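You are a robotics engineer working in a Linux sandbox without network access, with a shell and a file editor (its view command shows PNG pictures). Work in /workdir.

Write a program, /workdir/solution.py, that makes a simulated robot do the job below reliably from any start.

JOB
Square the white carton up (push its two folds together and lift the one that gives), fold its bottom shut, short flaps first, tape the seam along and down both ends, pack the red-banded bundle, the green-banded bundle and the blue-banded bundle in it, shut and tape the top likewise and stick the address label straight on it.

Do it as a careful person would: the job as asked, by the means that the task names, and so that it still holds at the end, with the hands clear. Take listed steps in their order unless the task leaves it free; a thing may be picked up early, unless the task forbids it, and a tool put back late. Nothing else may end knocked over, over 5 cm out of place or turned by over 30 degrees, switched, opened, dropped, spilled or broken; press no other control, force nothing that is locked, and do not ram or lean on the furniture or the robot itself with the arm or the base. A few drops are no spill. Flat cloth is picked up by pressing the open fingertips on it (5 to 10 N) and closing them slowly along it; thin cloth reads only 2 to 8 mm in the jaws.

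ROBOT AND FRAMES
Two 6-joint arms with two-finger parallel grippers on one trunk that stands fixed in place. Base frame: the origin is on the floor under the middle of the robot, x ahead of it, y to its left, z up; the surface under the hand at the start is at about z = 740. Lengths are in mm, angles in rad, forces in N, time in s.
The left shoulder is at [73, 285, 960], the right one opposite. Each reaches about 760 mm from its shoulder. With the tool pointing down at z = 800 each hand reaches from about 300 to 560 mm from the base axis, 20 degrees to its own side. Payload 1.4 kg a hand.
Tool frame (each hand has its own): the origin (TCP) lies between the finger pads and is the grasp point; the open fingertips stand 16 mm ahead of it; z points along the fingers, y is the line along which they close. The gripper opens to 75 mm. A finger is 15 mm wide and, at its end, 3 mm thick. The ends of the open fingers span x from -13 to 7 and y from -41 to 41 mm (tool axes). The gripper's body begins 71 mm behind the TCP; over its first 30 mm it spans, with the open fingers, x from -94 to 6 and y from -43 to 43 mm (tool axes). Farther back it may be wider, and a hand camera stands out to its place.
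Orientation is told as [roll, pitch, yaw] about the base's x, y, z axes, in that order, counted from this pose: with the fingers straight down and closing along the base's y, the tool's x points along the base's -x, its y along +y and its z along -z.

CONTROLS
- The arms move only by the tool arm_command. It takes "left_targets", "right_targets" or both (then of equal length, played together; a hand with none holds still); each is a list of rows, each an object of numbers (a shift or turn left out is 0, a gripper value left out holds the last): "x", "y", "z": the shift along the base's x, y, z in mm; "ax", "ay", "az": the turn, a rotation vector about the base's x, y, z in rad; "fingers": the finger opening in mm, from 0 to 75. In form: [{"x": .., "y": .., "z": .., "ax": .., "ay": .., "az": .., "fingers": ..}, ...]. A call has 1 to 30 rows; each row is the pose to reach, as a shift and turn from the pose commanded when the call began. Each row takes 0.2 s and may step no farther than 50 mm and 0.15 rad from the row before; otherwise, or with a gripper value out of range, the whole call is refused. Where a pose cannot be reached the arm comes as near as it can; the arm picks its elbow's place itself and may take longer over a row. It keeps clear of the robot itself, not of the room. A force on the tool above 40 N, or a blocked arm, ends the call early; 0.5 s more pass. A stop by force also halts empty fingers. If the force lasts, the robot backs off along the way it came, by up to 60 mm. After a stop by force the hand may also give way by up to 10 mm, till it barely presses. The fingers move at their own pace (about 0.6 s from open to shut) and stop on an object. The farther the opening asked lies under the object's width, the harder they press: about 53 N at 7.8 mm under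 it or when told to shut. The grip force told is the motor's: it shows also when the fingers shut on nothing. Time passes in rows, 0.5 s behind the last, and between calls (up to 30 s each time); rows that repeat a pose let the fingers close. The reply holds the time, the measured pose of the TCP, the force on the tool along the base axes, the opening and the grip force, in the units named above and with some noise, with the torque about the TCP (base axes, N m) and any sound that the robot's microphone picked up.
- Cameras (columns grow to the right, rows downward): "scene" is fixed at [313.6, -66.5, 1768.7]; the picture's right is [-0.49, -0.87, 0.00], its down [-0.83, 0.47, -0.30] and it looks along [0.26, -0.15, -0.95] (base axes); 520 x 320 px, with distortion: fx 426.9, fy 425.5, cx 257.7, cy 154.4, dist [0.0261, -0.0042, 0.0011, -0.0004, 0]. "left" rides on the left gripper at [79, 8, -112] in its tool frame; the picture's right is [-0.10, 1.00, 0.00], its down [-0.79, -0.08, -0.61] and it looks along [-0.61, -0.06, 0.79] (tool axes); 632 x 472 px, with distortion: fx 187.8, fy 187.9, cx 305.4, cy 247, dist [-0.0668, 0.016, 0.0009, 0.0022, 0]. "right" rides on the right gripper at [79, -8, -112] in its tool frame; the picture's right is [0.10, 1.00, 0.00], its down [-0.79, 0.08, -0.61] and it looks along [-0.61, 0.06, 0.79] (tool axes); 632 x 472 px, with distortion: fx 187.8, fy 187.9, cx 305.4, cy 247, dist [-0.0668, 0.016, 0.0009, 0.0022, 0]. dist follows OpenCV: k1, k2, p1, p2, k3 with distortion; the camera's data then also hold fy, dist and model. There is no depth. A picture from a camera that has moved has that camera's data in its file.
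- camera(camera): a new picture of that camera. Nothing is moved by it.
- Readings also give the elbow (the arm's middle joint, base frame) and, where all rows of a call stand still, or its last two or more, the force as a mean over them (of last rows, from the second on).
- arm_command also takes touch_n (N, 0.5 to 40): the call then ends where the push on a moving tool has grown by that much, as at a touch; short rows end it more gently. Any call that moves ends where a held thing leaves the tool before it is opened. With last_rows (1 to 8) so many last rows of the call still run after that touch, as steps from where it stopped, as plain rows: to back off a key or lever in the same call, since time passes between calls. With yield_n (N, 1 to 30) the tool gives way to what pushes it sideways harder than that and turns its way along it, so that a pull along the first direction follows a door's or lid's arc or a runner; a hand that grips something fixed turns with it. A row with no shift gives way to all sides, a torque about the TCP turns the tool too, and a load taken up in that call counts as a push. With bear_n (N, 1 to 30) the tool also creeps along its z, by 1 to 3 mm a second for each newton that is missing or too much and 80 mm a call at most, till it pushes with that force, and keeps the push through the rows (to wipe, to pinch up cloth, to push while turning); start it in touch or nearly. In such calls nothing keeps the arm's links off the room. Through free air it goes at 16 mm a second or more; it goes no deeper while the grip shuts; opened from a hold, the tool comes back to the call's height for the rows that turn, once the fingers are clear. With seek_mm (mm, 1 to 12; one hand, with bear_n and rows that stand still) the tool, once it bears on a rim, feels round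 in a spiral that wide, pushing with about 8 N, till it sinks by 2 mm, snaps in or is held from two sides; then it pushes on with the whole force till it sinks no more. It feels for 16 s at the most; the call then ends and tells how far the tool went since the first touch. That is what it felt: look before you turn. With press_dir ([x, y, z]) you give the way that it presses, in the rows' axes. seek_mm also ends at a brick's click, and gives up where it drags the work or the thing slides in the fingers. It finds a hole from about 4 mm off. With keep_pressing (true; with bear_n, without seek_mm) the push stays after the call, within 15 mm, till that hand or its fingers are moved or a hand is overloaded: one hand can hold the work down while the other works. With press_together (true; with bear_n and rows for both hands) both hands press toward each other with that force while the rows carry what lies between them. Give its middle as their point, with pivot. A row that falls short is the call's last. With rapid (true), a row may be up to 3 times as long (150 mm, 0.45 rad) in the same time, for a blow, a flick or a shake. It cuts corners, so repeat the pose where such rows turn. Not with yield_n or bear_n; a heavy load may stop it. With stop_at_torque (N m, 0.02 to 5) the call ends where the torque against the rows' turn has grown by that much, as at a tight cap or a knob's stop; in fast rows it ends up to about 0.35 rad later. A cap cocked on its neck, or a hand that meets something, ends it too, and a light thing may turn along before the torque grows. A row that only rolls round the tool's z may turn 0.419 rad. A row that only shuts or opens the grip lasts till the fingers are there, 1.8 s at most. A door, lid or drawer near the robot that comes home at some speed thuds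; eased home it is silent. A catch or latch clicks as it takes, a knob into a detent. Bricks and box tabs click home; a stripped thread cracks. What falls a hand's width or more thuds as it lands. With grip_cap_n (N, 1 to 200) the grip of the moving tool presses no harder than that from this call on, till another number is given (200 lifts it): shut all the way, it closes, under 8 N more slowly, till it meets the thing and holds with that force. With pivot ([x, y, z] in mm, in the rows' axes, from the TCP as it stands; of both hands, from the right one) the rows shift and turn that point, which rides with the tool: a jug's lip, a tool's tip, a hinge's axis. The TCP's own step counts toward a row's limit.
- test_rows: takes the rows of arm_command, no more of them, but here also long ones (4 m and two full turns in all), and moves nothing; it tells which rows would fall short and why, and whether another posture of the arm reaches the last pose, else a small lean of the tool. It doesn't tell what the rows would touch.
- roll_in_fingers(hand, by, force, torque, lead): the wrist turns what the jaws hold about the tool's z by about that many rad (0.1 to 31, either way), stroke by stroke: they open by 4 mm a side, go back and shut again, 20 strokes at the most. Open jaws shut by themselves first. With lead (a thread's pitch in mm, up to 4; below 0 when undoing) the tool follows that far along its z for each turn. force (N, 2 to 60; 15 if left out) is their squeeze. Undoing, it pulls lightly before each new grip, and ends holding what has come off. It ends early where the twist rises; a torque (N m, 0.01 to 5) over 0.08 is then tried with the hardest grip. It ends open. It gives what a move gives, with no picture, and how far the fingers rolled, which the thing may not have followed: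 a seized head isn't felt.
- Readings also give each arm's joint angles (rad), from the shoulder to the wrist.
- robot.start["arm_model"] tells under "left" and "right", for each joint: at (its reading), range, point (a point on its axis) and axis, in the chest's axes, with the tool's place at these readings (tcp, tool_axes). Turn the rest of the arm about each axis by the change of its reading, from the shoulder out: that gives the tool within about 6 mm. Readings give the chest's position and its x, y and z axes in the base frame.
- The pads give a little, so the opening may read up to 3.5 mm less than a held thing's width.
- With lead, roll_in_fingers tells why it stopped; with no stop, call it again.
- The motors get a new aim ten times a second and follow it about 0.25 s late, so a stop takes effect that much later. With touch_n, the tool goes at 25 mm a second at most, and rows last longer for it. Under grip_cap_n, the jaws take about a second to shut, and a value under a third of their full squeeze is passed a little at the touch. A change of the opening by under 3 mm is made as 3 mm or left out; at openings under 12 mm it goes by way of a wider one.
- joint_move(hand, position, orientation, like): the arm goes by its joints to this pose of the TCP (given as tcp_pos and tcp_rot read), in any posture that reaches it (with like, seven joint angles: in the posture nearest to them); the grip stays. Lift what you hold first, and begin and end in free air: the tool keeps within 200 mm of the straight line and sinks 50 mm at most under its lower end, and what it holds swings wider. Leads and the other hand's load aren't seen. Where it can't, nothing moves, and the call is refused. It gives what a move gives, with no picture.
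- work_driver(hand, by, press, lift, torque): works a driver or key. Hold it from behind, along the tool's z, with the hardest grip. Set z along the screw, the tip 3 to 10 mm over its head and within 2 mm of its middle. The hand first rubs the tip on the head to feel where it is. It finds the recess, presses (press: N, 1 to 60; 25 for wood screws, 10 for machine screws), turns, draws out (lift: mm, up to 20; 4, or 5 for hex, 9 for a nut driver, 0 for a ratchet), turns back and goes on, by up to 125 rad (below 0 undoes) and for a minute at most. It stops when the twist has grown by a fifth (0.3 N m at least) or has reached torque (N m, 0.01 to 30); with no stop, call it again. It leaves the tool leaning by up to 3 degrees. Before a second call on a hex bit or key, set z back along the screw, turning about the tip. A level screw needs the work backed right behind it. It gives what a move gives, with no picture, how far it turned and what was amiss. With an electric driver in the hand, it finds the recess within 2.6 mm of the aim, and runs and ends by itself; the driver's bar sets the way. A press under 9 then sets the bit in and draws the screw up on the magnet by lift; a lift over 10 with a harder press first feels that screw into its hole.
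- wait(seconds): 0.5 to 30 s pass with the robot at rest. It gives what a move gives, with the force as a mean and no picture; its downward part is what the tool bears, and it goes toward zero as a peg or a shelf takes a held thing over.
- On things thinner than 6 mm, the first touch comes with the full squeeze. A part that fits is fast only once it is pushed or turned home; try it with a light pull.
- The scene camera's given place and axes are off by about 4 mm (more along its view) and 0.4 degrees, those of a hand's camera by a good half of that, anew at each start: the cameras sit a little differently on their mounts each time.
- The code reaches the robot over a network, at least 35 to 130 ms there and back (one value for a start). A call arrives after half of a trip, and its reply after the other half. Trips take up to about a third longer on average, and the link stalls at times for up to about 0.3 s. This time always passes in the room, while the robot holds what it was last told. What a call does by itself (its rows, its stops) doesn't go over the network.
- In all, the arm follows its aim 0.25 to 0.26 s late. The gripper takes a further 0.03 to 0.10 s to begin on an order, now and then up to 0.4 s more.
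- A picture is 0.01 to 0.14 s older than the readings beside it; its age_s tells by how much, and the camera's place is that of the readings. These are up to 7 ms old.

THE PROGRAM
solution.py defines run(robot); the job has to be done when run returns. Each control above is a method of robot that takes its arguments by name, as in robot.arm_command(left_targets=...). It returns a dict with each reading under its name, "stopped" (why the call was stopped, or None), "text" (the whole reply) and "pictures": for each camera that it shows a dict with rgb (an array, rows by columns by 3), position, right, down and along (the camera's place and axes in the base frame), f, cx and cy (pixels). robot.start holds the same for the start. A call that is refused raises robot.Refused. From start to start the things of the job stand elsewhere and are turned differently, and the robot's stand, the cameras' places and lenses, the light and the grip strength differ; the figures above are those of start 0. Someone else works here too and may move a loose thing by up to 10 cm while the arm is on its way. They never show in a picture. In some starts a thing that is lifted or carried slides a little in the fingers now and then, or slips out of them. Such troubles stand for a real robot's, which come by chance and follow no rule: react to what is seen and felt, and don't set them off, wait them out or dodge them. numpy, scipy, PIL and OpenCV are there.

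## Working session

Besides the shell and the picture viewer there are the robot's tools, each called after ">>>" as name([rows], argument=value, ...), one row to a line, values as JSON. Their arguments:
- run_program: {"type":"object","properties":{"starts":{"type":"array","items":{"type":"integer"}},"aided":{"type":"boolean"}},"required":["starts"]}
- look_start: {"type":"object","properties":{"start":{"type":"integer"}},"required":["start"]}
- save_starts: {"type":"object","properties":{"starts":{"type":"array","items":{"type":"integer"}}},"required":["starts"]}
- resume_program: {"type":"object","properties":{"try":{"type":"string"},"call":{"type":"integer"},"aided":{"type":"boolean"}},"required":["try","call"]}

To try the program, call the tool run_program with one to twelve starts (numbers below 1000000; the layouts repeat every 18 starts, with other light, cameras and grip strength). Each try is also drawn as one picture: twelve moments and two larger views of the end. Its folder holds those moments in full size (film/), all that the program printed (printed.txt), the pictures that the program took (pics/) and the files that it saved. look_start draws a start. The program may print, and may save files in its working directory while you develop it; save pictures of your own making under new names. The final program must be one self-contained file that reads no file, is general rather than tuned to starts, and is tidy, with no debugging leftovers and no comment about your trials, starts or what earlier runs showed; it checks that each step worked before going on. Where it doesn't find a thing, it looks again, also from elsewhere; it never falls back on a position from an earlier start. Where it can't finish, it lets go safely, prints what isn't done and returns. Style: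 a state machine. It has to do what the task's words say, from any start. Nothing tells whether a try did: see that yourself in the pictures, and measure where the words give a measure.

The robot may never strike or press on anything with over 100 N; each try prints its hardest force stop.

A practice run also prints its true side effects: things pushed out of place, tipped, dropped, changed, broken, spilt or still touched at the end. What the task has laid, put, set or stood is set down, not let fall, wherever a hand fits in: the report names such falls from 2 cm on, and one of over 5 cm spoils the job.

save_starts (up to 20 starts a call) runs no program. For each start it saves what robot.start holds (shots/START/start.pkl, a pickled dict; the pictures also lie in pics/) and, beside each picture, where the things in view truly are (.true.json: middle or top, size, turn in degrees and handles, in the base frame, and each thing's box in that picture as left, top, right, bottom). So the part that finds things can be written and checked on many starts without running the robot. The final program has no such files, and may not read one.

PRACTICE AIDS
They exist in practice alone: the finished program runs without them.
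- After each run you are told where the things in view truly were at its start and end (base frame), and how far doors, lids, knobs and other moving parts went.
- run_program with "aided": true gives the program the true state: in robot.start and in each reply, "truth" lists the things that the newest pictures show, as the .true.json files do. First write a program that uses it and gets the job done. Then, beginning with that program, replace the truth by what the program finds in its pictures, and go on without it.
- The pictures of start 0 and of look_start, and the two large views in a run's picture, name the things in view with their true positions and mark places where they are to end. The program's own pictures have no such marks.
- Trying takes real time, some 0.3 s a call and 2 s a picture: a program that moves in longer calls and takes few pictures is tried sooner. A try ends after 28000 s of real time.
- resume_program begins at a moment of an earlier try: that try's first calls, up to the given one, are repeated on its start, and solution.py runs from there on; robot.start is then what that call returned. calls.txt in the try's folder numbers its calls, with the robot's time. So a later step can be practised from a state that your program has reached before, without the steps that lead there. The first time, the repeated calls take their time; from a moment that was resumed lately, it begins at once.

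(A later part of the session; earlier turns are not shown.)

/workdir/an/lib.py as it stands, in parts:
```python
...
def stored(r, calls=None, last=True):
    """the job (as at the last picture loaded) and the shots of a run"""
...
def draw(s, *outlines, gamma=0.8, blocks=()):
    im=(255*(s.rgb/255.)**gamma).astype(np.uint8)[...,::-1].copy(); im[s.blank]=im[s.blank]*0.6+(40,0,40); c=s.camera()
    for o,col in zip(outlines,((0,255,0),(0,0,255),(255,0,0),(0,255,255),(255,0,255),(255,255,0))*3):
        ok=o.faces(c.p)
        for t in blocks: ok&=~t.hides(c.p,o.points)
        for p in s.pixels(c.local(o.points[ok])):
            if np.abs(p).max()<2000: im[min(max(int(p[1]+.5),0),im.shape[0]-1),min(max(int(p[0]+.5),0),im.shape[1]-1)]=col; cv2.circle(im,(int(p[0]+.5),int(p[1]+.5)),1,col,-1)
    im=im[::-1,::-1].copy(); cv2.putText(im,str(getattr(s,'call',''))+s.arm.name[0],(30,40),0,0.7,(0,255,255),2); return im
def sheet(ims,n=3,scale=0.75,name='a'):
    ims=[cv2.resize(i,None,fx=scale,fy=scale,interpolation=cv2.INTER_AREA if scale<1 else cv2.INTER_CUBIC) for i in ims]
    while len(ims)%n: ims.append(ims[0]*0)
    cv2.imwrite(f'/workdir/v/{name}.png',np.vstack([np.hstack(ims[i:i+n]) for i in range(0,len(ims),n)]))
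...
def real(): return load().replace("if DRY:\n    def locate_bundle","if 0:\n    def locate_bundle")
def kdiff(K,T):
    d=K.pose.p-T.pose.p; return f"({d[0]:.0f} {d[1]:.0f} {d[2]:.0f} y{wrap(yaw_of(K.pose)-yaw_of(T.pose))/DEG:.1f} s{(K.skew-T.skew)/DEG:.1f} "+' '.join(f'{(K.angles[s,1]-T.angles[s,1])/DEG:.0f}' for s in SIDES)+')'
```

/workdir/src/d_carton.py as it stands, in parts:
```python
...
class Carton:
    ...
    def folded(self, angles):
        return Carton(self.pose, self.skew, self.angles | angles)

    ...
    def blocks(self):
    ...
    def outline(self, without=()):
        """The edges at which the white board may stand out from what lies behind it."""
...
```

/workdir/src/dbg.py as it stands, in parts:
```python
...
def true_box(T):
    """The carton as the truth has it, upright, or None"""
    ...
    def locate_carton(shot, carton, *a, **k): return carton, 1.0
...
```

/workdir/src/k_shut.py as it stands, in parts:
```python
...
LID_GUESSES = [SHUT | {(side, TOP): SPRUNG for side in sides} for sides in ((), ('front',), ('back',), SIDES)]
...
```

View /workdir/v/a.png

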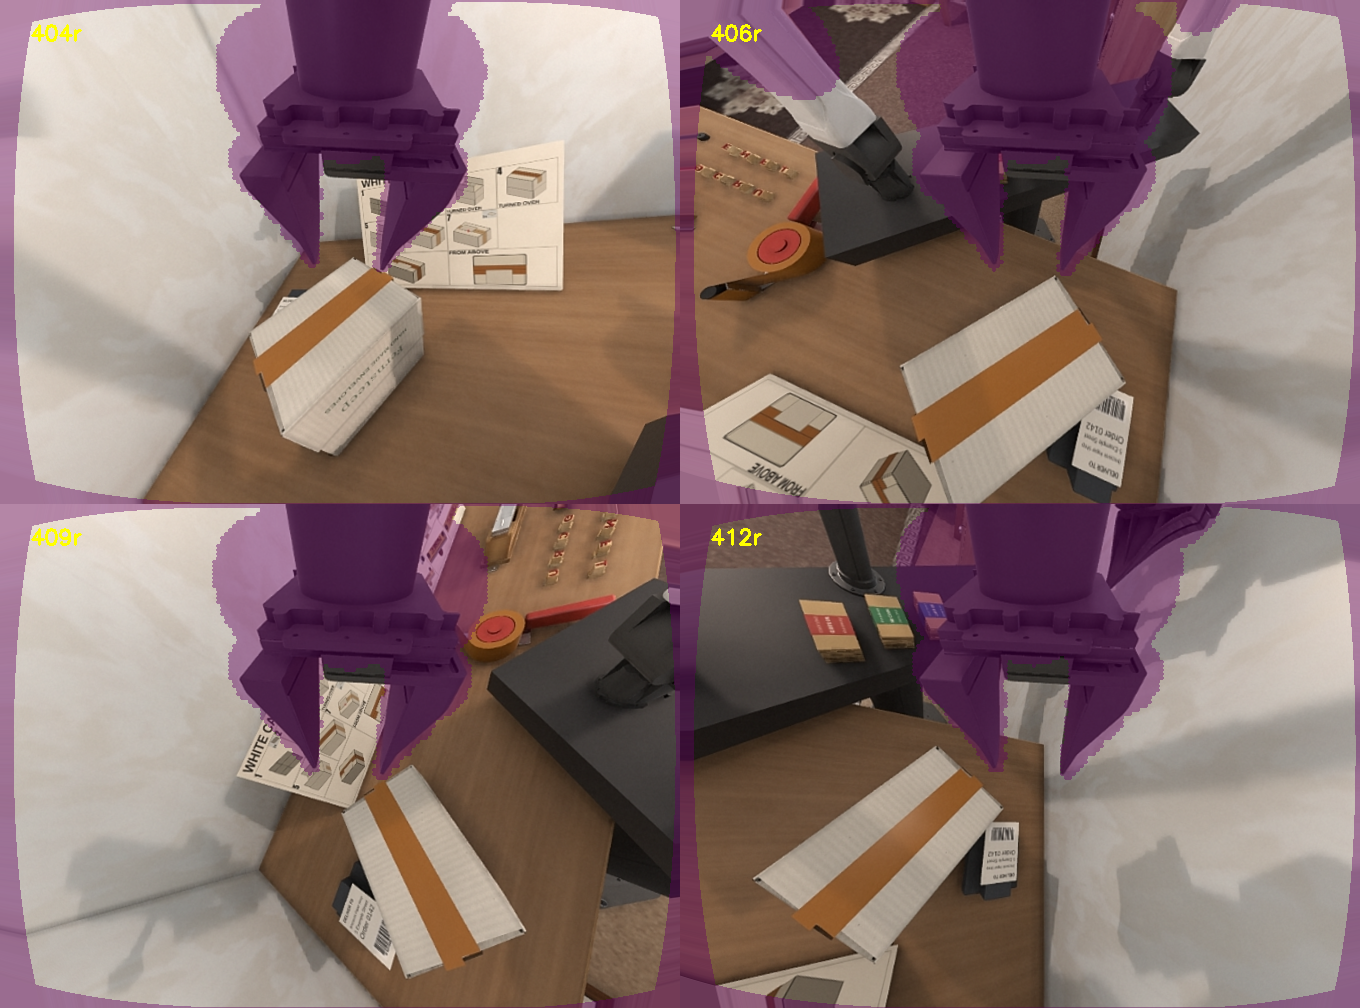

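```bash
cd /workdir && sed -n 80,200p src/j_stand.py && cat src/k_shut.py
```

```text
        i, j = np.unravel_index(np.argsort(-score, axis=None)[:80], score.shape)
        score = np.where(job.rate(arm, ends[i, j], **ease) > 0.4, score[i, j], -9)
        options.append((score.max(), arm, grips[among[j[score.argmax()]]], goals[i[score.argmax()]]))
    return max(options, key=lambda option: option[0])


def carry_carton(job, arm, grip, goal):
    """Takes the carton by a flap and stands it at a goal."""
    back = Pose(-40 * Z)
    job.rest(job.other(arm))
    pose = hover(job, arm, lambda seen: seen.pose @ grip @ back, 30).pose @ grip
    job.move(arm, pose, speed=50)
    job.settle(arm, 2.5, 1)
    job.trace('at the flap')
    if not 1 < job.grip(arm, 0) < 5:
        job.move(arm, pose @ back, 30)
        raise Failed("the carton's flap was not gripped")
    carton = job.carton
    job.forget('carton')
    arm.hold(grip, carton.at(Pose()).balls(), 0.9)
    job.shift(arm, 30 * Z, speed=60)
    job.trace('lifted')
    job.travel(arm, goal @ grip + 30 * Z, pace=0.7)
    job.settle(arm, 3, 1)
    job.trace('carried')
    job.move(arm, goal @ grip, speed=40)
    job.move(arm, goal @ grip, push=-1.5 * Z, speed=40)
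    job.trace('down')
    job.grip(arm, 30)
    job.note_carton(carton.at(goal).righted())
    job.move(arm, goal @ grip @ back, speed=60)
    job.trace('let go')


def plan_swivel(job, goal):
    """The score of turning the lying carton clockwise to a goal, and the poses of both tools.

    One hand pushes on the edge of its near upper flap, the other on the far one.
    """
    own, tools = job.carton.at(Pose()), {}
    path = stack([job.carton.pose.toward(goal, part) for part in np.linspace(0, 1, 5)])
    scores = [job.table_room(path[1:].at(own.balls()[:, :3]), ('carton',), 140).min() / 25]
    slants = grid(span(20, 10), span(40, 10), (0, 180))
    turns = about(X, slants[:, 0] * DEG) @ about(Y, slants[:, 1] * DEG) @ about(Z, slants[:, 2] * DEG) @ READ_UPRIGHT
    for arm, end in ((job.left, BOTTOM), (job.right, TOP)):
        flap = own.flap('front', end)
        pushes = flap @ placed([-70 * arm.side * flap.R[0, 0], FLAP + 9, 0], turns, -6 * Z)
        away = Pose(flap.R @ [0, 15, 0]) @ pushes
        poses = join(path[:1, None] @ away + 45 * Z, path[:1, None] @ away, path[:, None] @ pushes,
                     path[-1:, None] @ away, path[-1:, None] @ away + 45 * Z)
        score = job.rate(arm, poses, opening=0, ignore=('arm', 'carton')).min(0) - np.abs(slants) @ [0.008, 0.004, 0]
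        tools[arm] = poses[:, score.argmax()]
        scores.append(score.max())
    return min(scores), tools


def swivel(job, goal, tools):
    for arm in job.arms:
        job.travel(arm, tools[arm][0], 0)
    job.follow({arm: [Step(pose) for pose in tools[arm][1:]] for arm in job.arms}, 60)
    job.note_carton(job.carton.at(goal))
    job.trace('swivelled')


def stand_up(job):
    """Stands the carton on its top flaps; first it is turned, if no hand gets at a bottom flap."""
    job.rest(job.left)
    carton = find_carton(job)
    if abs(carton.skew) > 25 * DEG:
        raise Failed('the carton has not stayed open')
    changes = grid(span(60, 30), span(60, 30), np.arange(-48, 100, 12))
    goals = slid(work_place(job, ON_FLAPS), changes)
    room = job.table_room(goals.at(grid((-113, 0, 113), (-78, 0, 78), [-120])), ('carton',), 35)
    worth = np.tile(np.minimum(room / 15, 1) - np.abs(changes) @ [0.001, 0.001, 0.002] - 1, 2)
    goals = join(*(goals @ Pose(R=about(axis, math.pi)) for axis in (X, Y)))
    score, *plan = plan_carry(job, carton, BOTTOM, goals, worth)
    options = []
    for angle, drift in grid((25, 35, 45, 55), (-1, 0, 1)) if score < 0.8 else ():
        goal = slid(carton.pose, (0, 0, -angle)) + about(Z, -angle / 2 * DEG) @ carton.pose.R[:, 2] * angle * drift
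        ease, tools = plan_swivel(job, goal)
        if ease > 0.2:
            later = plan_carry(job, carton.at(slid(goal, (-12, 0, 6))), BOTTOM, goals, worth)[0]
            options.append((min(later, 0.4 + ease) - angle / 200, goal, tools))
    best = max(options, key=lambda option: option[0], default=(-9,))
    job.trace('stand', round(score, 2), round(best[0], 2))
    if max(score, best[0]) < -1:
        raise Failed('the carton cannot be stood up')
    if best[0] > score + 0.2:
        swivel(job, *best[1:])
        return stand_up
    carry_carton(job, *plan)
    return line_up


def line_up(job):
    """Sets the standing carton where both hands can work at its top."""
    job.rest(job.left)
    carton = find_carton(job)
    work = work_place(job, carton.pose.p[2])
    if work_scores(job, stack([carton.pose]))[0] > min(0.5, 0.7 * work_scores(job, stack([work]))[0]):
        return pack if carton.taped and len(job.packed) < len(BANDS) else fold_short
    score, *plan = plan_carry(job, carton, TOP, stack([work, slid(work, (0, 0, 180))]), np.zeros(2))
    if score < 0:
        raise Failed('the carton cannot be set in place')
    carry_carton(job, *plan)
    return line_up


# ---------------------------------------------------------------- folding the flaps shut

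HEEL_TIP, HEEL_WAY = np.array([-12.0, 0, 15]), unit([81.0, 0, 80])      # the ridge behind the shut fingers
SPRUNG = 47 * DEG                                                       # where a flap rests that has been shut
SHUT = {(side, TOP): math.pi / 2 for side in SIDES}
LID_GUESSES = [SHUT | {(side, TOP): SPRUNG for side in sides} for sides in ((), ('front',), ('back',), SIDES)]
PADDLE = np.array([-40, 65.0, -58])                                     # on the broad back of an open finger
SHORT_STROKE = [(12, 17, 35, 7.5), (25, 15, 35, 8), (40, 12, 35, 7.5), (55, 8, 35, 7), (70, 2, 30, 6.5),
                (85, -6, 25, 6.5), (96, -14, 20, 7), (104, -21, 18, 7),
                (104, -21, 18, 7)]                                      # the flap's angle, the heel's slope and overlap, the force
LONG_STROKE = [(12, 12, 9.5), (25, 10, 10.5), (37, 8, 11), (50, 6, 11.5), (60, 4, 10.5), (72, 2, 9.5), (83, 0, 9),
               (90, 0, 10)]                                             # the flap's angle, the paddle's roll, the force


def heel_step(spot, way, slope, back, push, yaw=0, roll=0):
    """The heel on a spot, some way back from the fingertips, which point along a way and rise by a slope."""
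    ahead = about(Z, yaw * DEG) @ way * math.cos(slope * DEG) + Z * math.sin(slope * DEG)
    R = axes(ahead, x=Z) @ about(Z, roll * DEG) @ axes(HEEL_WAY, x=X).T
    point = HEEL_TIP - back * HEEL_WAY - Y * np.sign(R[2, 1]) * (3 + 0.22 * back) * min(1, abs(roll) / 15)
    return Step(placed(spot, R, point), push, 0, point)


def short_stroke(carton, side, yaw=0, roll=0, shift=0):
    """The heel bears on the free edge of a short flap, and slides it in and down from where it stands."""
    way, now = -carton.wall(side).R[:, 2], carton.angles[side, TOP] / DEG
    stages = [stage for stage in SHORT_STROKE if stage[0] > now + 8]
    stages = [(now, stages[0][1], 35, force) for force in (3, 6.5)] + stages
    return [heel_step(carton.flap(side, TOP, angle * DEG).at([shift, FLAP, BOARD]) - 8 * Z * (angle < 90), way, slope,
                      back, force * (0.15 * way * (angle < 80) - Z), yaw, roll) for angle, slope, back, force in stages]


def long_step(carton, side, angle, roll, force):
    """The left paddle bears on the left end of a long flap's free edge."""
    along, inward = carton.pose.R[:, 0], -carton.wall(side).R[:, 2]
    R = axes(along - 0.14 * Z, y=-Z) @ about(Z, -SIDES[side][1] * roll * DEG)
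    spot = carton.flap(side, TOP, angle * DEG).at([0, FLAP, BOARD]) - 90 * along
    return Step(placed(spot, R, PADDLE), force * (0.12 * inward - Z), 75, PADDLE)


def long_stroke(carton, side):
    """The paddle slides a long flap in and down from where it stands."""
    now = carton.angles[side, TOP] / DEG
    stages = [stage for stage in LONG_STROKE if stage[0] > min(now, 70) + 6]
    return [long_step(carton, side, *stage) for stage in [(now, stages[0][1], force) for force in (3, 7)] + stages]


def bridge_step(carton, height, force, back=0, aside=0):
    """The right heel across the free edges of both short flaps."""
    return heel_step(carton.lid.at([back - 3, 25 + aside, height]), -carton.pose.R[:, 0], 0, 59, -force * Z, 0, -8)


def latch_step(carton, height, force):
    """The right fingertips on the folded front flap."""
    return heel_step(carton.lid.at([65, -32, height]), -carton.pose.R[:, 0], -14, 0, -force * Z, 0, -8)


def bear(job, arm, steps, settled=3):
    """Goes through steps that press down, harder where the tool lags behind and less hard where it runs ahead."""
    extra = 0.0
    for number, step in enumerate(steps):
        for _ in range(3):
            job.follow({arm: [Step(step.pose, step.push - extra * Z, step.fingers, step.point)]}, 60)
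            if number > 2 and number % 2: job.trace(number, round(extra, 1))
            behind = lag(arm)[2] * (number >= settled)
            extra = np.clip(extra + 0.12 * behind, -1, 3.5)
            if behind < 9:
                break


def fold_short(job):
    """Breaks the creases of the short flaps, so that they stay half folded."""
    carton = job.carton
    side = next((side for side in SHORT if carton.angles[side, TOP] < 49 * DEG), None)
    if not side:
        return fold_long
    arm, options = job.left if side == 'left' else job.right, grid(span(30, 10), span(45, 15), span(25, 25))
    poses = stack([stack([step.pose for step in short_stroke(carton, side, *one)[1::2]]) for one in options])
    score = np.minimum(job.rate(arm, poses, opening=0, ignore=('arm', 'carton')),
                       hand_room(carton, poses, 0, ('carton ' + side,)) / 15).min(1)
    chosen = options[(score - np.abs(options) @ [1 / 200, 1 / 300, 1 / 300]).argmax()]
    job.rest(job.other(arm))
    carton = hover(job, arm, lambda seen: short_stroke(seen, side, *chosen)[0].pose + 28 * Z, 0)
    steps = short_stroke(carton, side, *chosen)
    bear(job, arm, steps)
    job.follow({arm: [Step(steps[-4].pose), Step(steps[-5].pose + 55 * Z)]}, 80)
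    job.note_carton(job.carton.folded({(side, TOP): 55 * DEG}))
    job.rest(job.left)
    find_carton(job, {side: (-6, 80)})
    return fold_short if side == 'left' else line_up


def fold_down(job, side, upto=90):
    """Brings the left hand over a long flap and folds it. Gives the steps beyond an angle, which are left out."""
    eye = job.right if side == 'front' else job.left
    steps = long_stroke(hover(job, job.left, lambda seen: long_stroke(seen, side)[0].pose + 25 * Z, 75, eye), side)
    later = sum(stage[0] > upto for stage in LONG_STROKE)
    bear(job, job.left, steps[:len(steps) - later])
    return steps[len(steps) - later:]


def fold_long(job):
    """Holds the short flaps down and folds the long ones over them; the left hand stays to keep all shut."""
    left, right = job.arms
    if max(job.carton.angles[side, TOP] for side in LONG) < 20 * DEG:
        carton = hover(job, right, lambda seen: bridge_step(seen, 85, 0).pose, 0)
        bear(job, right, [bridge_step(carton, *mark) for mark in ((45, 1), (30, 4, -7), (15, 7, -13), (0, 11, -15))])
        if lag(right)[2] > 10:
            raise Failed('the short flaps do not go down')
        job.note_carton(job.carton.folded({(side, TOP): 95 * DEG for side in SHORT}))
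        steps = fold_down(job, 'front', 50)
        job.follow({right: [bridge_step(carton, *mark) for mark in ((8, 0, -10), (45, 0, 25, 8), (100, 0, 80, 10))]}, 80)
        bear(job, left, steps, 0)
    else:
        fold_down(job, 'front')
    job.note_carton(job.carton.folded({(side, TOP): math.pi / 2 for side in (*SHORT, 'front')}))
    carton = hover(job, right, lambda seen: latch_step(seen, 30, 0).pose, 0)
    bear(job, right, [latch_step(carton, 4, force) for force in (3, 11)])
    job.follow({left: [Step(left.true_pose()), Step(left.true_pose() + 100 * Z)]}, 100)
    fold_down(job, 'back')
    job.move(left, left.aim.pose, push=-12 * Z, point=PADDLE)
    job.follow({right: [latch_step(carton, height, 0) for height in (4, 50)]}, 80)
    job.note_carton(job.carton.folded(SHUT))
    carton = find_carton(job, guesses=LID_GUESSES)
    job.trace('shut')
    if abs(lag(left)[2]) > 12 or min(carton.angles[side, TOP] for side in LONG) < 80 * DEG:
        raise Failed('the long flaps are not held shut')
    return swing
```

```bash
cd /workdir && cat src/c_see.py an/lib.py src/dbg.py
```

```text
# ---------------------------------------------------------------- seeing

def whiteness(rgb):
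    return rgb.min(-1) / 80


def hues(rgb):
    """How much redder, and how much bluer, than green each pixel is."""
    logs = np.log(rgb + 10)
    return logs[..., 0] - logs[..., 1], logs[..., 2] - logs[..., 1]


def unlettered(values):
    """Fills in the thin white lettering on a coloured ground."""
    return cv2.morphologyEx(values, cv2.MORPH_CLOSE, np.ones((5, 5)))


def redness(rgb):
    red, blue = hues(rgb)
    return unlettered(np.maximum(red + 0.35 * np.minimum(blue, 0), 0.15))


def greenness(rgb):
    red, blue = hues(rgb)
    return unlettered(1.5 * np.maximum(-red - np.maximum(blue, 0), -0.1))


def blueness(rgb):
    return unlettered(np.maximum(-warmth(rgb), -0.2))


def warmth(rgb):
    red, blue = hues(rgb)
    return red - blue


def middle(values):
    """The median of those values that are known; NaN if there are too few."""
    values = np.ravel(values)
    return np.median(values[np.isfinite(values)]) if np.isfinite(values).sum() > 2 else np.nan


def mount_of(arm, picture):
    """The camera's pose in the tool frame."""
    return arm.read.inverse() @ Pose(picture['position'], axes(picture['along'], x=np.array(picture['right'])))


class Shot:
    """A picture from a hand's camera, freed of its distortion, with the robot itself blanked out."""

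    def __init__(self, body, arm, picture):
        self.arm, self.bent, self.mount, self.layers = arm, arm.bent(), mount_of(arm, picture), {}
        lens = np.array([[picture['f'], 0, picture['cx']], [0, picture['fy'], picture['cy']], [0, 0, 1]])
        self.lens = lens + [[0, 0, 24], [0, 0, 16], [0, 0, 0]]
        height, width = picture['rgb'].shape[:2]
        self.size = (width + 48, height + 32)
        u, v = cv2.initUndistortRectifyMap(lens, np.array(picture['dist'], float), None, self.lens, self.size,
                                           cv2.CV_32FC1)
        self.rgb = cv2.remap(picture['rgb'], u, v, cv2.INTER_CUBIC, borderMode=cv2.BORDER_REPLICATE)
        self.blank = (u < 2) | (u > width - 3) | (v < 2) | (v > height - 3) | self.robot_in_view(body)
        self.blank[[0, -1]] = self.blank[:, [0, -1]] = True

    def robot_in_view(self, body):
        camera = self.camera()
        rows, columns = (np.arange(1.5, n, 4) for n in self.size[::-1])
        rays = unit(grid(rows, columns, [1])[:, [1, 0, 2]] @ np.linalg.inv(self.lens).T)
        covered = np.zeros(len(rays), bool)
        for arm in body.arms:
            centres, radii = arm.balls(arm.q, arm.opening)
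            centres, radii = camera.local(centres), radii + (4 if arm is self.arm else 10)
            apart = norm(centres)
            far = apart > radii + 26
            covered |= (rays @ centres[far].T > np.sqrt(apart[far] ** 2 - radii[far] ** 2)).any(-1)
        return cv2.resize(covered.reshape(len(rows), -1).astype(np.uint8), self.size) > 0

    def camera(self, errors=None):
        errors = self.arm.errors if errors is None else errors
        return (self.arm.true_pose(self.bent, errors) @ self.mount).nudged(errors[9:])

    def pixels(self, local):
        """Pixels of points in the camera's frame; those behind it come out far outside the picture."""
        depth = np.maximum(local[..., 2:], 1e-3)
        return local[..., :2] / depth * np.diag(self.lens)[:2] + self.lens[:2, 2]

    def layer(self, colour, blur):
        """A measure of colour at each pixel; NaN where the picture is blank."""
        if (colour, blur) not in self.layers:
            values = colour(cv2.GaussianBlur(self.rgb.astype(np.float32), (0, 0), 0.6))
            self.layers[colour, blur] = np.where(self.blank, np.nan, cv2.GaussianBlur(values, (0, 0), blur or 0.1))
        return self.layers[colour, blur]

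    def pick(self, colour, pixels, blur=1):
        u, v = (np.clip(pixels[..., k] + 0.5, 0, self.size[k] - 1).astype(np.int32) for k in (0, 1))
        return self.layer(colour, blur)[v, u]

    def colour_at(self, colour, points, blocks=()):
        """The colour at which points show; NaN where they are hidden."""
        camera = self.camera()
        values = self.pick(colour, self.pixels(camera.local(points)))
        for thing in (SHELF, *blocks):
            values[thing.hides(camera.p, points)] = np.nan
        return values

    def trace(self, outline, camera):
        """Where the points of an outline show, and the outward normals of their edges in the picture."""
        at, ahead, beside = (self.pixels(camera.local(outline.points + d)) for d in (0, outline.along, outline.out))
        normal = unit((ahead - at)[:, ::-1] * [1, -1] + 1e-9)
        return at, normal * np.sign(((beside - at) * normal).sum(-1))[:, None]

    def edges(self, outline, camera, radius, blocks=()):
        """Seeks the steepest fall of colour across an outline, within a radius in pixels.

        Gives the numbers of the points for which one is found, its pixels and normals, and how many were in view.
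        """
        at, normal = self.trace(outline, camera)
        shown = outline.faces(camera.p) & np.isfinite(self.pick(outline.colour, at, 0))
        for thing in (SHELF, *blocks):
            shown &= ~thing.hides(camera.p, outline.points)
        index, steps = np.flatnonzero(shown), span(radius + 0.75, 0.25)
        line = at[index, None] + steps[:, None] * normal[index, None]
        values = map_coordinates(self.layer(outline.colour, 0), [line[..., 1], line[..., 0]], order=1, cval=np.nan)
        fall, steps = np.nan_to_num(values[:, :-6] - values[:, 6:]), steps[3:-3]
        peak, top = fall.argmax(1), fall.max(1)
        weight = np.clip(fall - 0.7 * top[:, None], 0, None) * (np.abs(steps - steps[peak][:, None]) < 2)
        found = at[index] + ((weight * steps).sum(1) / (weight.sum(1) + 1e-9))[:, None] * normal[index]
        good = (top > 0.14) & (peak > 0) & (peak < len(steps) - 1)
        return index[good], found[good], normal[index[good]], len(index)


class Outline:
    """Points on the edges at which a colour falls off.

    Each comes with the way along its edge, the way out of its face, that face's normal, and the normal of
    a like face across the edge (or zero), which has to be turned away for the edge to show.
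    """

    def __init__(self, colour, rows):
        self.colour, self.rows = colour, np.reshape(rows, (-1, 5, 3))
        self.points, self.along, self.out, self.face, self.across = self.rows.transpose(1, 0, 2)

    def __add__(self, other):
        return Outline(self.colour, np.vstack([self.rows, other.rows]))

    def __getitem__(self, index):
        return Outline(self.colour, self.rows[index])

    def at(self, pose):
        rows = self.rows @ pose.R.T
        rows[:, 0] += pose.p
        return Outline(self.colour, rows)

    def beside(self, normal):
        """The same edges with a like face of this normal across them."""
        rows = self.rows.copy()
        rows[:, 4] = normal
        return Outline(self.colour, rows)

    def faces(self, eye):
        """Which points are turned so that they show from an eye (or an array of eyes)."""
        return ((eye @ self.face.T > (self.points * self.face).sum(-1))
                & (eye @ self.across.T <= (self.points * self.across).sum(-1)))


def edge(a, b, out, face=Z, across=(0, 0, 0), spacing=5.0):
    """The rows of an outline for one straight edge."""
    a, b = np.array(a, float), np.array(b, float)
    count = max(1, round(norm(b - a) / spacing) - 1)
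    return [(a + (b - a) * (k + 1) / (count + 1), unit(b - a), out, face, across) for k in range(count)]


def rectangle(low, high, z, spacing=5.0):
    """The rows of an outline for a level rectangle."""
    (x0, y0), (x1, y1) = low, high
    return [row for a, b, out in (((x0, y0), (x1, y0), -Y), ((x1, y0), (x1, y1), X), ((x1, y1), (x0, y1), Y),
                                  ((x0, y1), (x0, y0), -X)) for row in edge((*a, z), (*b, z), out, spacing=spacing)]


def support(shots, outline, poses, gap):
    """How much the colour falls across an outline, from a gap inside to a gap outside, at each of the poses."""
    total = np.zeros(len(poses.p))
    pairs = np.vstack([outline.points - gap * outline.out, outline.points + gap * outline.out])
    for shot in shots:
        seen = shot.camera().inverse() @ poses
        blur = int(np.clip(0.6 * gap * shot.lens[0, 0] / np.median(norm(seen.at(pairs.mean(0)))), 1, 5))
        for part in np.array_split(np.arange(len(total)), len(total) * len(pairs) // 200000 + 1):
            inner, outer = np.split(shot.pick(outline.colour, shot.pixels(seen[part].at(pairs)), blur), 2, -1)
            shown = outline.faces(seen[part].inverse().p)
            total[part] += np.nansum(np.clip(inner - outer, -0.4, 0.7) * shown, -1)
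    return total


def search(shots, outline, pose, reach, swing, step, pull=0.0):
    """The pose with the most support for an outline, within a reach (x, y) and a swing (degrees) of a first one.

    Pull is the support that the square of the distance from the first one costs.
    """
    per_mm = 1.3 / DEG / norm(outline.points[:, :2]).max()
    changes = grid(*(span(r, step) for r in np.broadcast_to(reach, 2)), span(swing, step * per_mm))
    thinned = outline[np.unique(np.linspace(0, len(outline.points) - 1, max(40, 2000000 // len(changes))).astype(int))]
    scores = support(shots, thinned, slid(pose, changes), 0.8 * step) - pull * norm(changes[:, :2]) ** 2
    while step > 2.5:
        step /= 2
        near = grid(*[(-step, 0, step)] * 3) * [1, 1, per_mm * (swing > 0)]
        changes = np.unique(np.round((changes[np.argsort(-scores)[:16], None] + near).reshape(-1, 3), 3), axis=0)
        scores = support(shots, outline, slid(pose, changes), max(step, 2.5)) - pull * norm(changes[:, :2]) ** 2
    return slid(pose, changes[scores.argmax()])


def fit(shots, model, spread, blocks=(), radii=(5, 3, 2)):
    """Fits the unknowns of a model, which gives an outline for them, to the edges in pictures.

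    Gives the unknowns, their doubt, and the part of the outline in view that lies on an edge.
    """
    x, cameras = np.zeros(len(spread)), [shot.camera() for shot in shots]
    for radius in radii:
        outline = model(x)
        marks = [shot.edges(outline, camera, radius, blocks) for shot, camera in zip(shots, cameras)]

        def misfit(unknowns):
            points = model(unknowns).points
            return np.concatenate([((shot.pixels(camera.local(points[index])) - found) * normal).sum(-1)
                                   for shot, camera, (index, found, normal, _) in zip(shots, cameras, marks)])

        x, doubt = solve(misfit, x, spread, max(0.6, radius / 5), 4)
    return x, doubt, (np.abs(misfit(x)) < 1.3).sum() / max(sum(mark[3] for mark in marks), 20)


def locate(shots, outline, pose, reach, swing, step, blocks=(), rise=0.01):
    """Seeks a rigid thing that lies level. Gives its pose and how much of it was found, 0 if too little.

    Rise is the doubt about its height, as the arm that carries the camera sees it.
    """
    pose = search(shots, outline, pose, reach, swing, step)
    x, doubt, part = fit(shots, lambda x: outline.at(slid(pose, x[:3]) + x[3] * Z), (8, 8, 6, rise), blocks)
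    return slid(pose, x[:3]) + x[3] * Z, part * (doubt[:3].max() < 2 + rise / 3)


def sighting(shot, outline):
    """Lays an outline on a picture whose camera may be some degrees off; gives the edges found, or None."""
    camera = shot.camera()
    change = grid([0], [0], [0], span(7.2, 1.2), span(7.2, 1.2), span(5, 2.5))
    turned = Pose(camera.p, camera.R @ turn(change[:, 3:] * DEG))
    change = change[support([shot], outline[::2], camera @ turned.inverse(), 5).argmax()]
    for radius in (8, 5, 3, 2):
        index, found, normal, shown = shot.edges(outline, camera.nudged(change), radius)
        if len(index) < max(40, 0.45 * shown):
            return None

        def misfit(x):
            return ((shot.pixels(camera.nudged(x).local(outline.points[index])) - found) * normal).sum(-1)

        change = solve(misfit, change, [15] * 3 + [4] * 3, max(0.4, radius / 6), 4)[0]
    return (shot, index, found, normal) if np.median(np.abs(misfit(change))) < 0.5 else None


def calibrate(sightings, outline, pose):
    """Finds the errors of the arms, and the pose of a thing on the table, from its outline in many pictures."""
    arms = list({shot.arm: None for shot, *_ in sightings})

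    def misfit(x):
        points, parts = slid(pose, x[:3]).at(outline.points), []
        for shot, index, found, normal in sightings:
            camera = shot.camera(x[3:].reshape(-1, 15)[arms.index(shot.arm)])
            parts.append(((shot.pixels(camera.local(points[index[::2]])) - found[::2]) * normal[::2]).sum(-1))
        return np.concatenate(parts)

    spread = np.array([40, 40, 8] + ([1.5] * 6 + [12, 4, 2] + [2.5] * 3 + [0.2] * 3) * len(arms)) / 1.5
    x = solve(misfit, np.zeros(len(spread)), spread, 0.4, 9)[0]
    for arm, errors in zip(arms, x[3:].reshape(-1, 15)):
        arm.errors = errors
    return slid(pose, x[:3]), np.median(np.abs(misfit(x)))
import glob,pickle,json,os,sys
os.environ['DRY']='1'
def load():
    return ''.join(open(f).read() for f in sorted(glob.glob('/workdir/src/[a-w]_*.py'))+['/workdir/src/dbg.py'])
def truth(n):
    return {t['name']:t for f in glob.glob(f'/workdir/shots/{n}/pics/*.true.json') for t in json.load(open(f))['things']}
class Rb:
    def __init__(s,n=1): s.start=pickle.load(open(f'/workdir/shots/{n}/start.pkl','rb'))
def records(f):
    out=[]; f=open(f,'rb')
    while True:
        try: out.append(pickle.load(f))
        except EOFError: return out
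def rundir(r): return sorted(glob.glob(f'/workdir/runs/{r}'+('' if '_' in r else '*')))[-1]
def stored(r, calls=None, last=True):
    """the job (as at the last picture loaded) and the shots of a run"""
    d=rundir(r); job=Job(Rb(1)); shots=[]
    recs=records(d+'/shots.pkl'); files=sorted((f for f in glob.glob(d+'/pics/*.png') if 'scene' not in f), key=lambda f:int(os.path.basename(f).split('_')[0]))[-len(recs):]
    for (call,name,pic,fz,T),f in zip(recs,files):
        if calls is not None and call not in calls: continue
        TRUTH.clear(); thaw(job,fz); pic['rgb']=cv2.imread(f)[...,::-1].copy()
        s=Shot(job,getattr(job,name),pic); s.call=call; s.truth=T; shots.append(s)
    return job,shots
def draw(s, *outlines, gamma=0.8, blocks=()):
    im=(255*(s.rgb/255.)**gamma).astype(np.uint8)[...,::-1].copy(); im[s.blank]=im[s.blank]*0.6+(40,0,40); c=s.camera()
    for o,col in zip(outlines,((0,255,0),(0,0,255),(255,0,0),(0,255,255),(255,0,255),(255,255,0))*3):
        ok=o.faces(c.p)
        for t in blocks: ok&=~t.hides(c.p,o.points)
        for p in s.pixels(c.local(o.points[ok])):
            if np.abs(p).max()<2000: im[min(max(int(p[1]+.5),0),im.shape[0]-1),min(max(int(p[0]+.5),0),im.shape[1]-1)]=col; cv2.circle(im,(int(p[0]+.5),int(p[1]+.5)),1,col,-1)
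    im=im[::-1,::-1].copy(); cv2.putText(im,str(getattr(s,'call',''))+s.arm.name[0],(30,40),0,0.7,(0,255,255),2); return im
def sheet(ims,n=3,scale=0.75,name='a'):
    ims=[cv2.resize(i,None,fx=scale,fy=scale,interpolation=cv2.INTER_AREA if scale<1 else cv2.INTER_CUBIC) for i in ims]
    while len(ims)%n: ims.append(ims[0]*0)
    cv2.imwrite(f'/workdir/v/{name}.png',np.vstack([np.hstack(ims[i:i+n]) for i in range(0,len(ims),n)]))
os.makedirs('/tmp/dry',exist_ok=True); os.chdir('/tmp/dry')
def real(): return load().replace("if DRY:\n    def locate_bundle","if 0:\n    def locate_bundle")
def kdiff(K,T):
    d=K.pose.p-T.pose.p; return f"({d[0]:.0f} {d[1]:.0f} {d[2]:.0f} y{wrap(yaw_of(K.pose)-yaw_of(T.pose))/DEG:.1f} s{(K.skew-T.skew)/DEG:.1f} "+' '.join(f'{(K.angles[s,1]-T.angles[s,1])/DEG:.0f}' for s in SIDES)+')'


import pickle, time, os, base64, zlib
np.set_printoptions(precision=2, suppress=True, linewidth=200)
TRUTH, BASE, STATE, DRY = {}, 0, None, 'DRY' in os.environ
def keep(name, what):
    with open(name, 'ab') as f: pickle.dump(what, f)
_note = Body.note
def note(self, reply):
    self.reply = reply; self.calls = getattr(self, 'calls', BASE - 1) + 1
    keep('log.pkl', {k: v for k, v in reply.items() if k not in ('pictures', 'arm_model')})
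    for t in reply.get('truth') or []: TRUTH[t['name']] = t
    if reply.get('stopped'): print("STOP", self.calls, reply['stopped'][:150])
    for k in reply:
        if 'out of reach' in k: print("SHORT", self.calls, k[:5], reply[k])
    if reply.get('sound') or 'sound' in reply.get('text', ''): print("SOUND", self.calls, [l for l in reply['text'].split('\n') if 'sound' in l])
    return _note(self, reply)
Body.note = note
def plain(o, top=False):
    if isinstance(o, Arm) and not top: return ('@arm', o.name)
    if isinstance(o, (Body, np.random.Generator, Shot)) and not top: return ('@body',)
    if callable(o): return ('@f', o.__name__)
    if type(o).__name__ in globals() and hasattr(o, '__dict__') and isinstance(globals()[type(o).__name__], type):
        return ('@', type(o).__name__, {k: plain(v) for k, v in o.__dict__.items() if k not in ('robot', 'reply', 'random', 'calls')})
    if isinstance(o, dict): return ('@d', [(plain(k), plain(v)) for k, v in o.items()])
    if isinstance(o, list): return [plain(v) for v in o]
    if isinstance(o, tuple): return ('@t', [plain(v) for v in o])
    return o
def unplain(o, b):
    if isinstance(o, list): return [unplain(v, b) for v in o]
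    if not isinstance(o, tuple): return o
    if o[0] == '@arm': return getattr(b, o[1])
    if o[0] == '@body': return None
    if o[0] == '@f': return globals()[o[1]]
    if o[0] == '@t': return tuple(unplain(v, b) for v in o[1])
    if o[0] == '@d': return {unplain(k, b): unplain(v, b) for k, v in o[1]}
    c = globals()[o[1]]; x = c.__new__(c); x.__dict__.update({k: unplain(v, b) for k, v in o[2].items()}); return x
def frozen(b): return dict(arms=[plain(a, True) for a in b.arms], job=plain(b, True), truth=dict(TRUTH))
def thaw(b, s):
    for a, d in zip(b.arms, s['arms']): a.__dict__.update(unplain(d, b).__dict__)
    b.__dict__.update(unplain(s['job'], b).__dict__); TRUTH.update({**s['truth'], **TRUTH})
def dump(b, tag=None): keep('state.pkl', (b.calls, tag, pickle.dumps(frozen(b))))
def restore(b):
    thaw(b, pickle.loads(zlib.decompress(base64.b64decode(STATE))))
    if DRY: b.robot.P = {a.name: (a.sent.p, a.sent.R) for a in b.arms}
_shot = Job.shot
def shot_(self, arm):
    s = _shot(self, arm); s.call = self.calls; s.truth = {t['name']: t for t in self.reply.get('truth') or []}
    pic = {k: v for k, v in self.reply['pictures'][arm.name].items() if k != 'rgb'}
    keep('shots.pkl', (self.calls, arm.name, pic, frozen(self), s.truth)); return s
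Job.shot = shot_
def true_flat(T=None):
    T = T or TRUTH; lw, bw = T['white carton left wall'], T['white carton back wall']
    x = unit((np.array(bw['pivot']) - lw['pivot']) * [1, 1, 0]); c = np.array(bw['pivot']) - 185.3 * x
    return flat_pose(c[0], c[1], math.atan2(x[1], x[0]))
def true_pose_of(name, T=None):
    t = (T or TRUTH)[name]; return flat_pose(*t['centre'][:2], t['yaw'] * DEG)
def off(A, B, turn_=360):
    return '(%.0f %.0f %.1f)' % (*(A.p - B.p)[:2], ((yaw_of(A) - yaw_of(B)) / DEG + turn_ / 2) % turn_ - turn_ / 2)
def why(b, arm, pose, **kw):
    q, room = arm.reach(pose); out = {'room': round(float(room), 2)}
    names = list(b.things) + ['arm']
    for n in names:
        c = float(b.clearance(arm, q, ignore=tuple(m for m in names if m != n), touching=True, **kw))
        base = float(b.clearance(arm, q, ignore=tuple(names), touching=True, **kw))
        if c < base - 1e-6 and c < 20: out[n] = round(c)
    out['base'] = round(base); print('why', arm.name, out, np.round(q, 2))
def true_box(T):
    """The carton as the truth has it, upright, or None"""
    K = Carton(Pose()); A, B = [], []
    th = [t['now'] if 'back' not in n else 180 - t['now'] for U in (T, TRUTH) for n, t in U.items() if 'wall' in n and 'now' in t]
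    if not th: return None
    K.skew = (90 - th[0]) * DEG
    for side in SIDES:
        ts = {'front': 'back', 'back': 'front'}.get(side, side); t = T.get(f'white carton {ts} wall')
        if t: A.append(K.wall(side).at([0, 0, 1.5])); B.append(t['centre'])
        for end, e in ((1, 'top'), (-1, 'bottom')):
            n = f'white carton {ts} {e} flap'; t = T.get(n) or TRUTH.get(n)
            if t: K.angles[side, end] = t['now'] * DEG
            if n in T: A.append(K.flap(side, end).at([0, 38.5, 1.5])); B.append(t['centre'])
    if len(A) < 3: return None
    A, B = np.array(A), np.array(B); R = Rotation.align_vectors(B - B.mean(0), A - A.mean(0))[0].as_matrix()
    K.pose = Pose(B.mean(0) - R @ A.mean(0), R); fit_ = np.abs(K.pose.at(A) - B).max()
    if abs(R[2, 2]) > 0.7: K = K.righted()
    K.fit = fit_; K.n = len(A); return K
def box_text(K):
    if K is None: return 'no box'
    P = K.pose; fl = ' '.join(f"{s[0].upper()}{a / DEG:.0f}" for (s, e), a in K.angles.items() if e > 0) + ''.join(f" {s[0]}{a / DEG:.0f}" for (s, e), a in K.angles.items() if e < 0 and 3 < abs(a / DEG) < 86)
    return f"{np.round(P.p)} yaw {yaw_of(P) / DEG:.0f} {'' if P.R[2, 2] > 0.9995 else np.round(P.R[2], 2)} th {90 - K.skew / DEG:.0f} {fl}" + (f" fit {K.fit:.0f}" if getattr(K, 'fit', 0) > 4 else '')
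def kdiff(K, T):
    if T is None: return '?'
    d = K.pose.p - T.pose.p
    return f"({d[0]:.0f} {d[1]:.0f} {d[2]:.0f} y{wrap(yaw_of(K.pose) - yaw_of(T.pose)) / DEG:.1f} s{(K.skew - T.skew) / DEG:.0f} " + ' '.join(f'{(K.angles[s, 1] - T.angles[s, 1]) / DEG:.0f}' for s in SIDES) + ')'
def now(b): return {t['name']: t for t in b.reply.get('truth') or []}
def show_box(b, tag=''): print(f"[{b.calls}] {tag} {box_text(true_box(now(b)))}")
def brief(b, arm, F=None, point=TIP):
    F = F or Pose(); p = arm.true_pose()
    print(f"   {arm.name[0]} {np.round(F.local(p.at(point)))} off{np.round((p.at(point) - arm.aim.pose.at(point)) @ F.R)} F{np.round(-arm.force @ F.R)}")
UNTIL = ()
def enter(job, state):
    dump(job, state.__name__); print(f'[{job.calls}] ->', state.__name__, f"t={job.reply.get('t', 0):.0f} real={time.time() - T0:.0f}")
    try: return None if state.__name__ in UNTIL else state(job)
    except Failed:
        import traceback; print('  at:', ' < '.join(f'{t.name}:{(t.line or "")[:50]}' for t in traceback.extract_tb(__import__('sys').exc_info()[2])[1:3])); raise
T0 = time.time()
def resumed(robot):
    job = Job(robot)
    if STATE: restore(job)
    for a in job.arms: a.__dict__.setdefault('held', 0.0)
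    job.__dict__.setdefault('packed', [])
    return job
def traced(name, text):
    f = globals()[name]
    def g(*a, **k):
        r = f(*a, **k); print('  ', name, text(r, *a, **k)); return r
    g.__name__ = name; globals()[name] = g
def bundle_off(c, P): return 'None' if not P else off(P, true_pose_of(c + '-banded bundle'), 180) if c + '-banded bundle' in TRUTH else '?'
if DRY:
    def locate_bundle(shots, colour, pose, reach, **k): return pose
    def locate(shots, outline, pose, *a, **k): return pose, 1.0
    def locate_carton(shot, carton, *a, **k): return carton, 1.0
    def fit_carton(shot, carton, *a, **k): return carton, 1.0
def trace(self, *tag):
    K = true_box(now(self)); R = (K or Carton(Pose())).pose.R
    print(f"   [{self.calls}]", *tag, '|', box_text(K), '|', *[a.name[0] + ','.join(f'{v:.0f}' for v in lag(a) @ R) for a in self.arms])
Job.trace = trace
def run(robot):
    job = resumed(robot)
    try: main(job)
    finally: dump(job, 'end'); print('end', job.calls); print(' ' * 2500)
if DRY:
    _tp = Arm.true_pose
    Arm.true_pose = lambda self, bent=None, errors=None: self.aim.pose if bent is None and self.aim else _tp(self, bent, errors)
PATIENCE = 1
```

```bash
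cd /workdir && cat > an/i1.py <<'E'
exec(open('/workdir/an/lib.py').read())
exec(real())
job,shots=stored('098')
ims=[]
others=[t for n,t in job.things.items() if not n.startswith(('carton','wall'))]
for s in shots:
    T=true_box(s.truth)
    fits=[locate_carton(s, job.carton.folded(a), 45, {}, 0.01, others) for a in LID_GUESSES]
    print(s.call,[(round(p,2),kdiff(k,T)) for k,p in fits])
    ims.append(draw(s,fits[0][0].outline(),blocks=fits[0][0].blocks().values()))
sheet(ims,2,1.0)
E
python3 an/i1.py
```

```text
404 [(np.float64(0.41), '(-1 0 2 y-0.6 s1 0 0 -0 0)'), (np.float64(0.65), '(-3 -1 2 y0.4 s1 0 0 -43 0)'), (np.float64(0.33), '(-1 0 2 y-0.6 s1 0 0 -0 -43)'), (np.float64(0.39), '(-2 -2 2 y0.3 s0 -43 -43 -44 -44)')]
406 [(np.float64(0.31), '(0 1 2 y0.1 s1 0 0 -0 0)'), (np.float64(0.28), '(1 -3 2 y0.1 s1 0 0 -43 0)'), (np.float64(0.32), '(-0 -0 2 y0.1 s-0 0 0 -0 -43)'), (np.float64(0.19), '(1 -6 2 y0.6 s-0 -43 -43 -43 -43)')]
409 [(np.float64(0.29), '(1 -2 2 y-0.2 s-1 0 0 -0 0)'), (np.float64(0.3), '(1 -2 2 y-0.2 s-1 0 0 -43 0)'), (np.float64(0.22), '(-24 -4 2 y-0.1 s1 0 0 -0 -43)'), (np.float64(0.2), '(-11 -10 2 y-0.1 s2 -42 -43 -43 -42)')]
412 [(np.float64(0.33), '(1 0 2 y-0.1 s-1 0 0 -0 0)'), (np.float64(0.44), '(2 -1 2 y0.1 s2 0 0 -43 0)'), (np.float64(0.44), '(0 -1 2 y0.1 s-1 0 0 -0 -42)'), (np.float64(0.37), '(0 5 2 y0.1 s2 -43 -43 -43 -42)')]
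```

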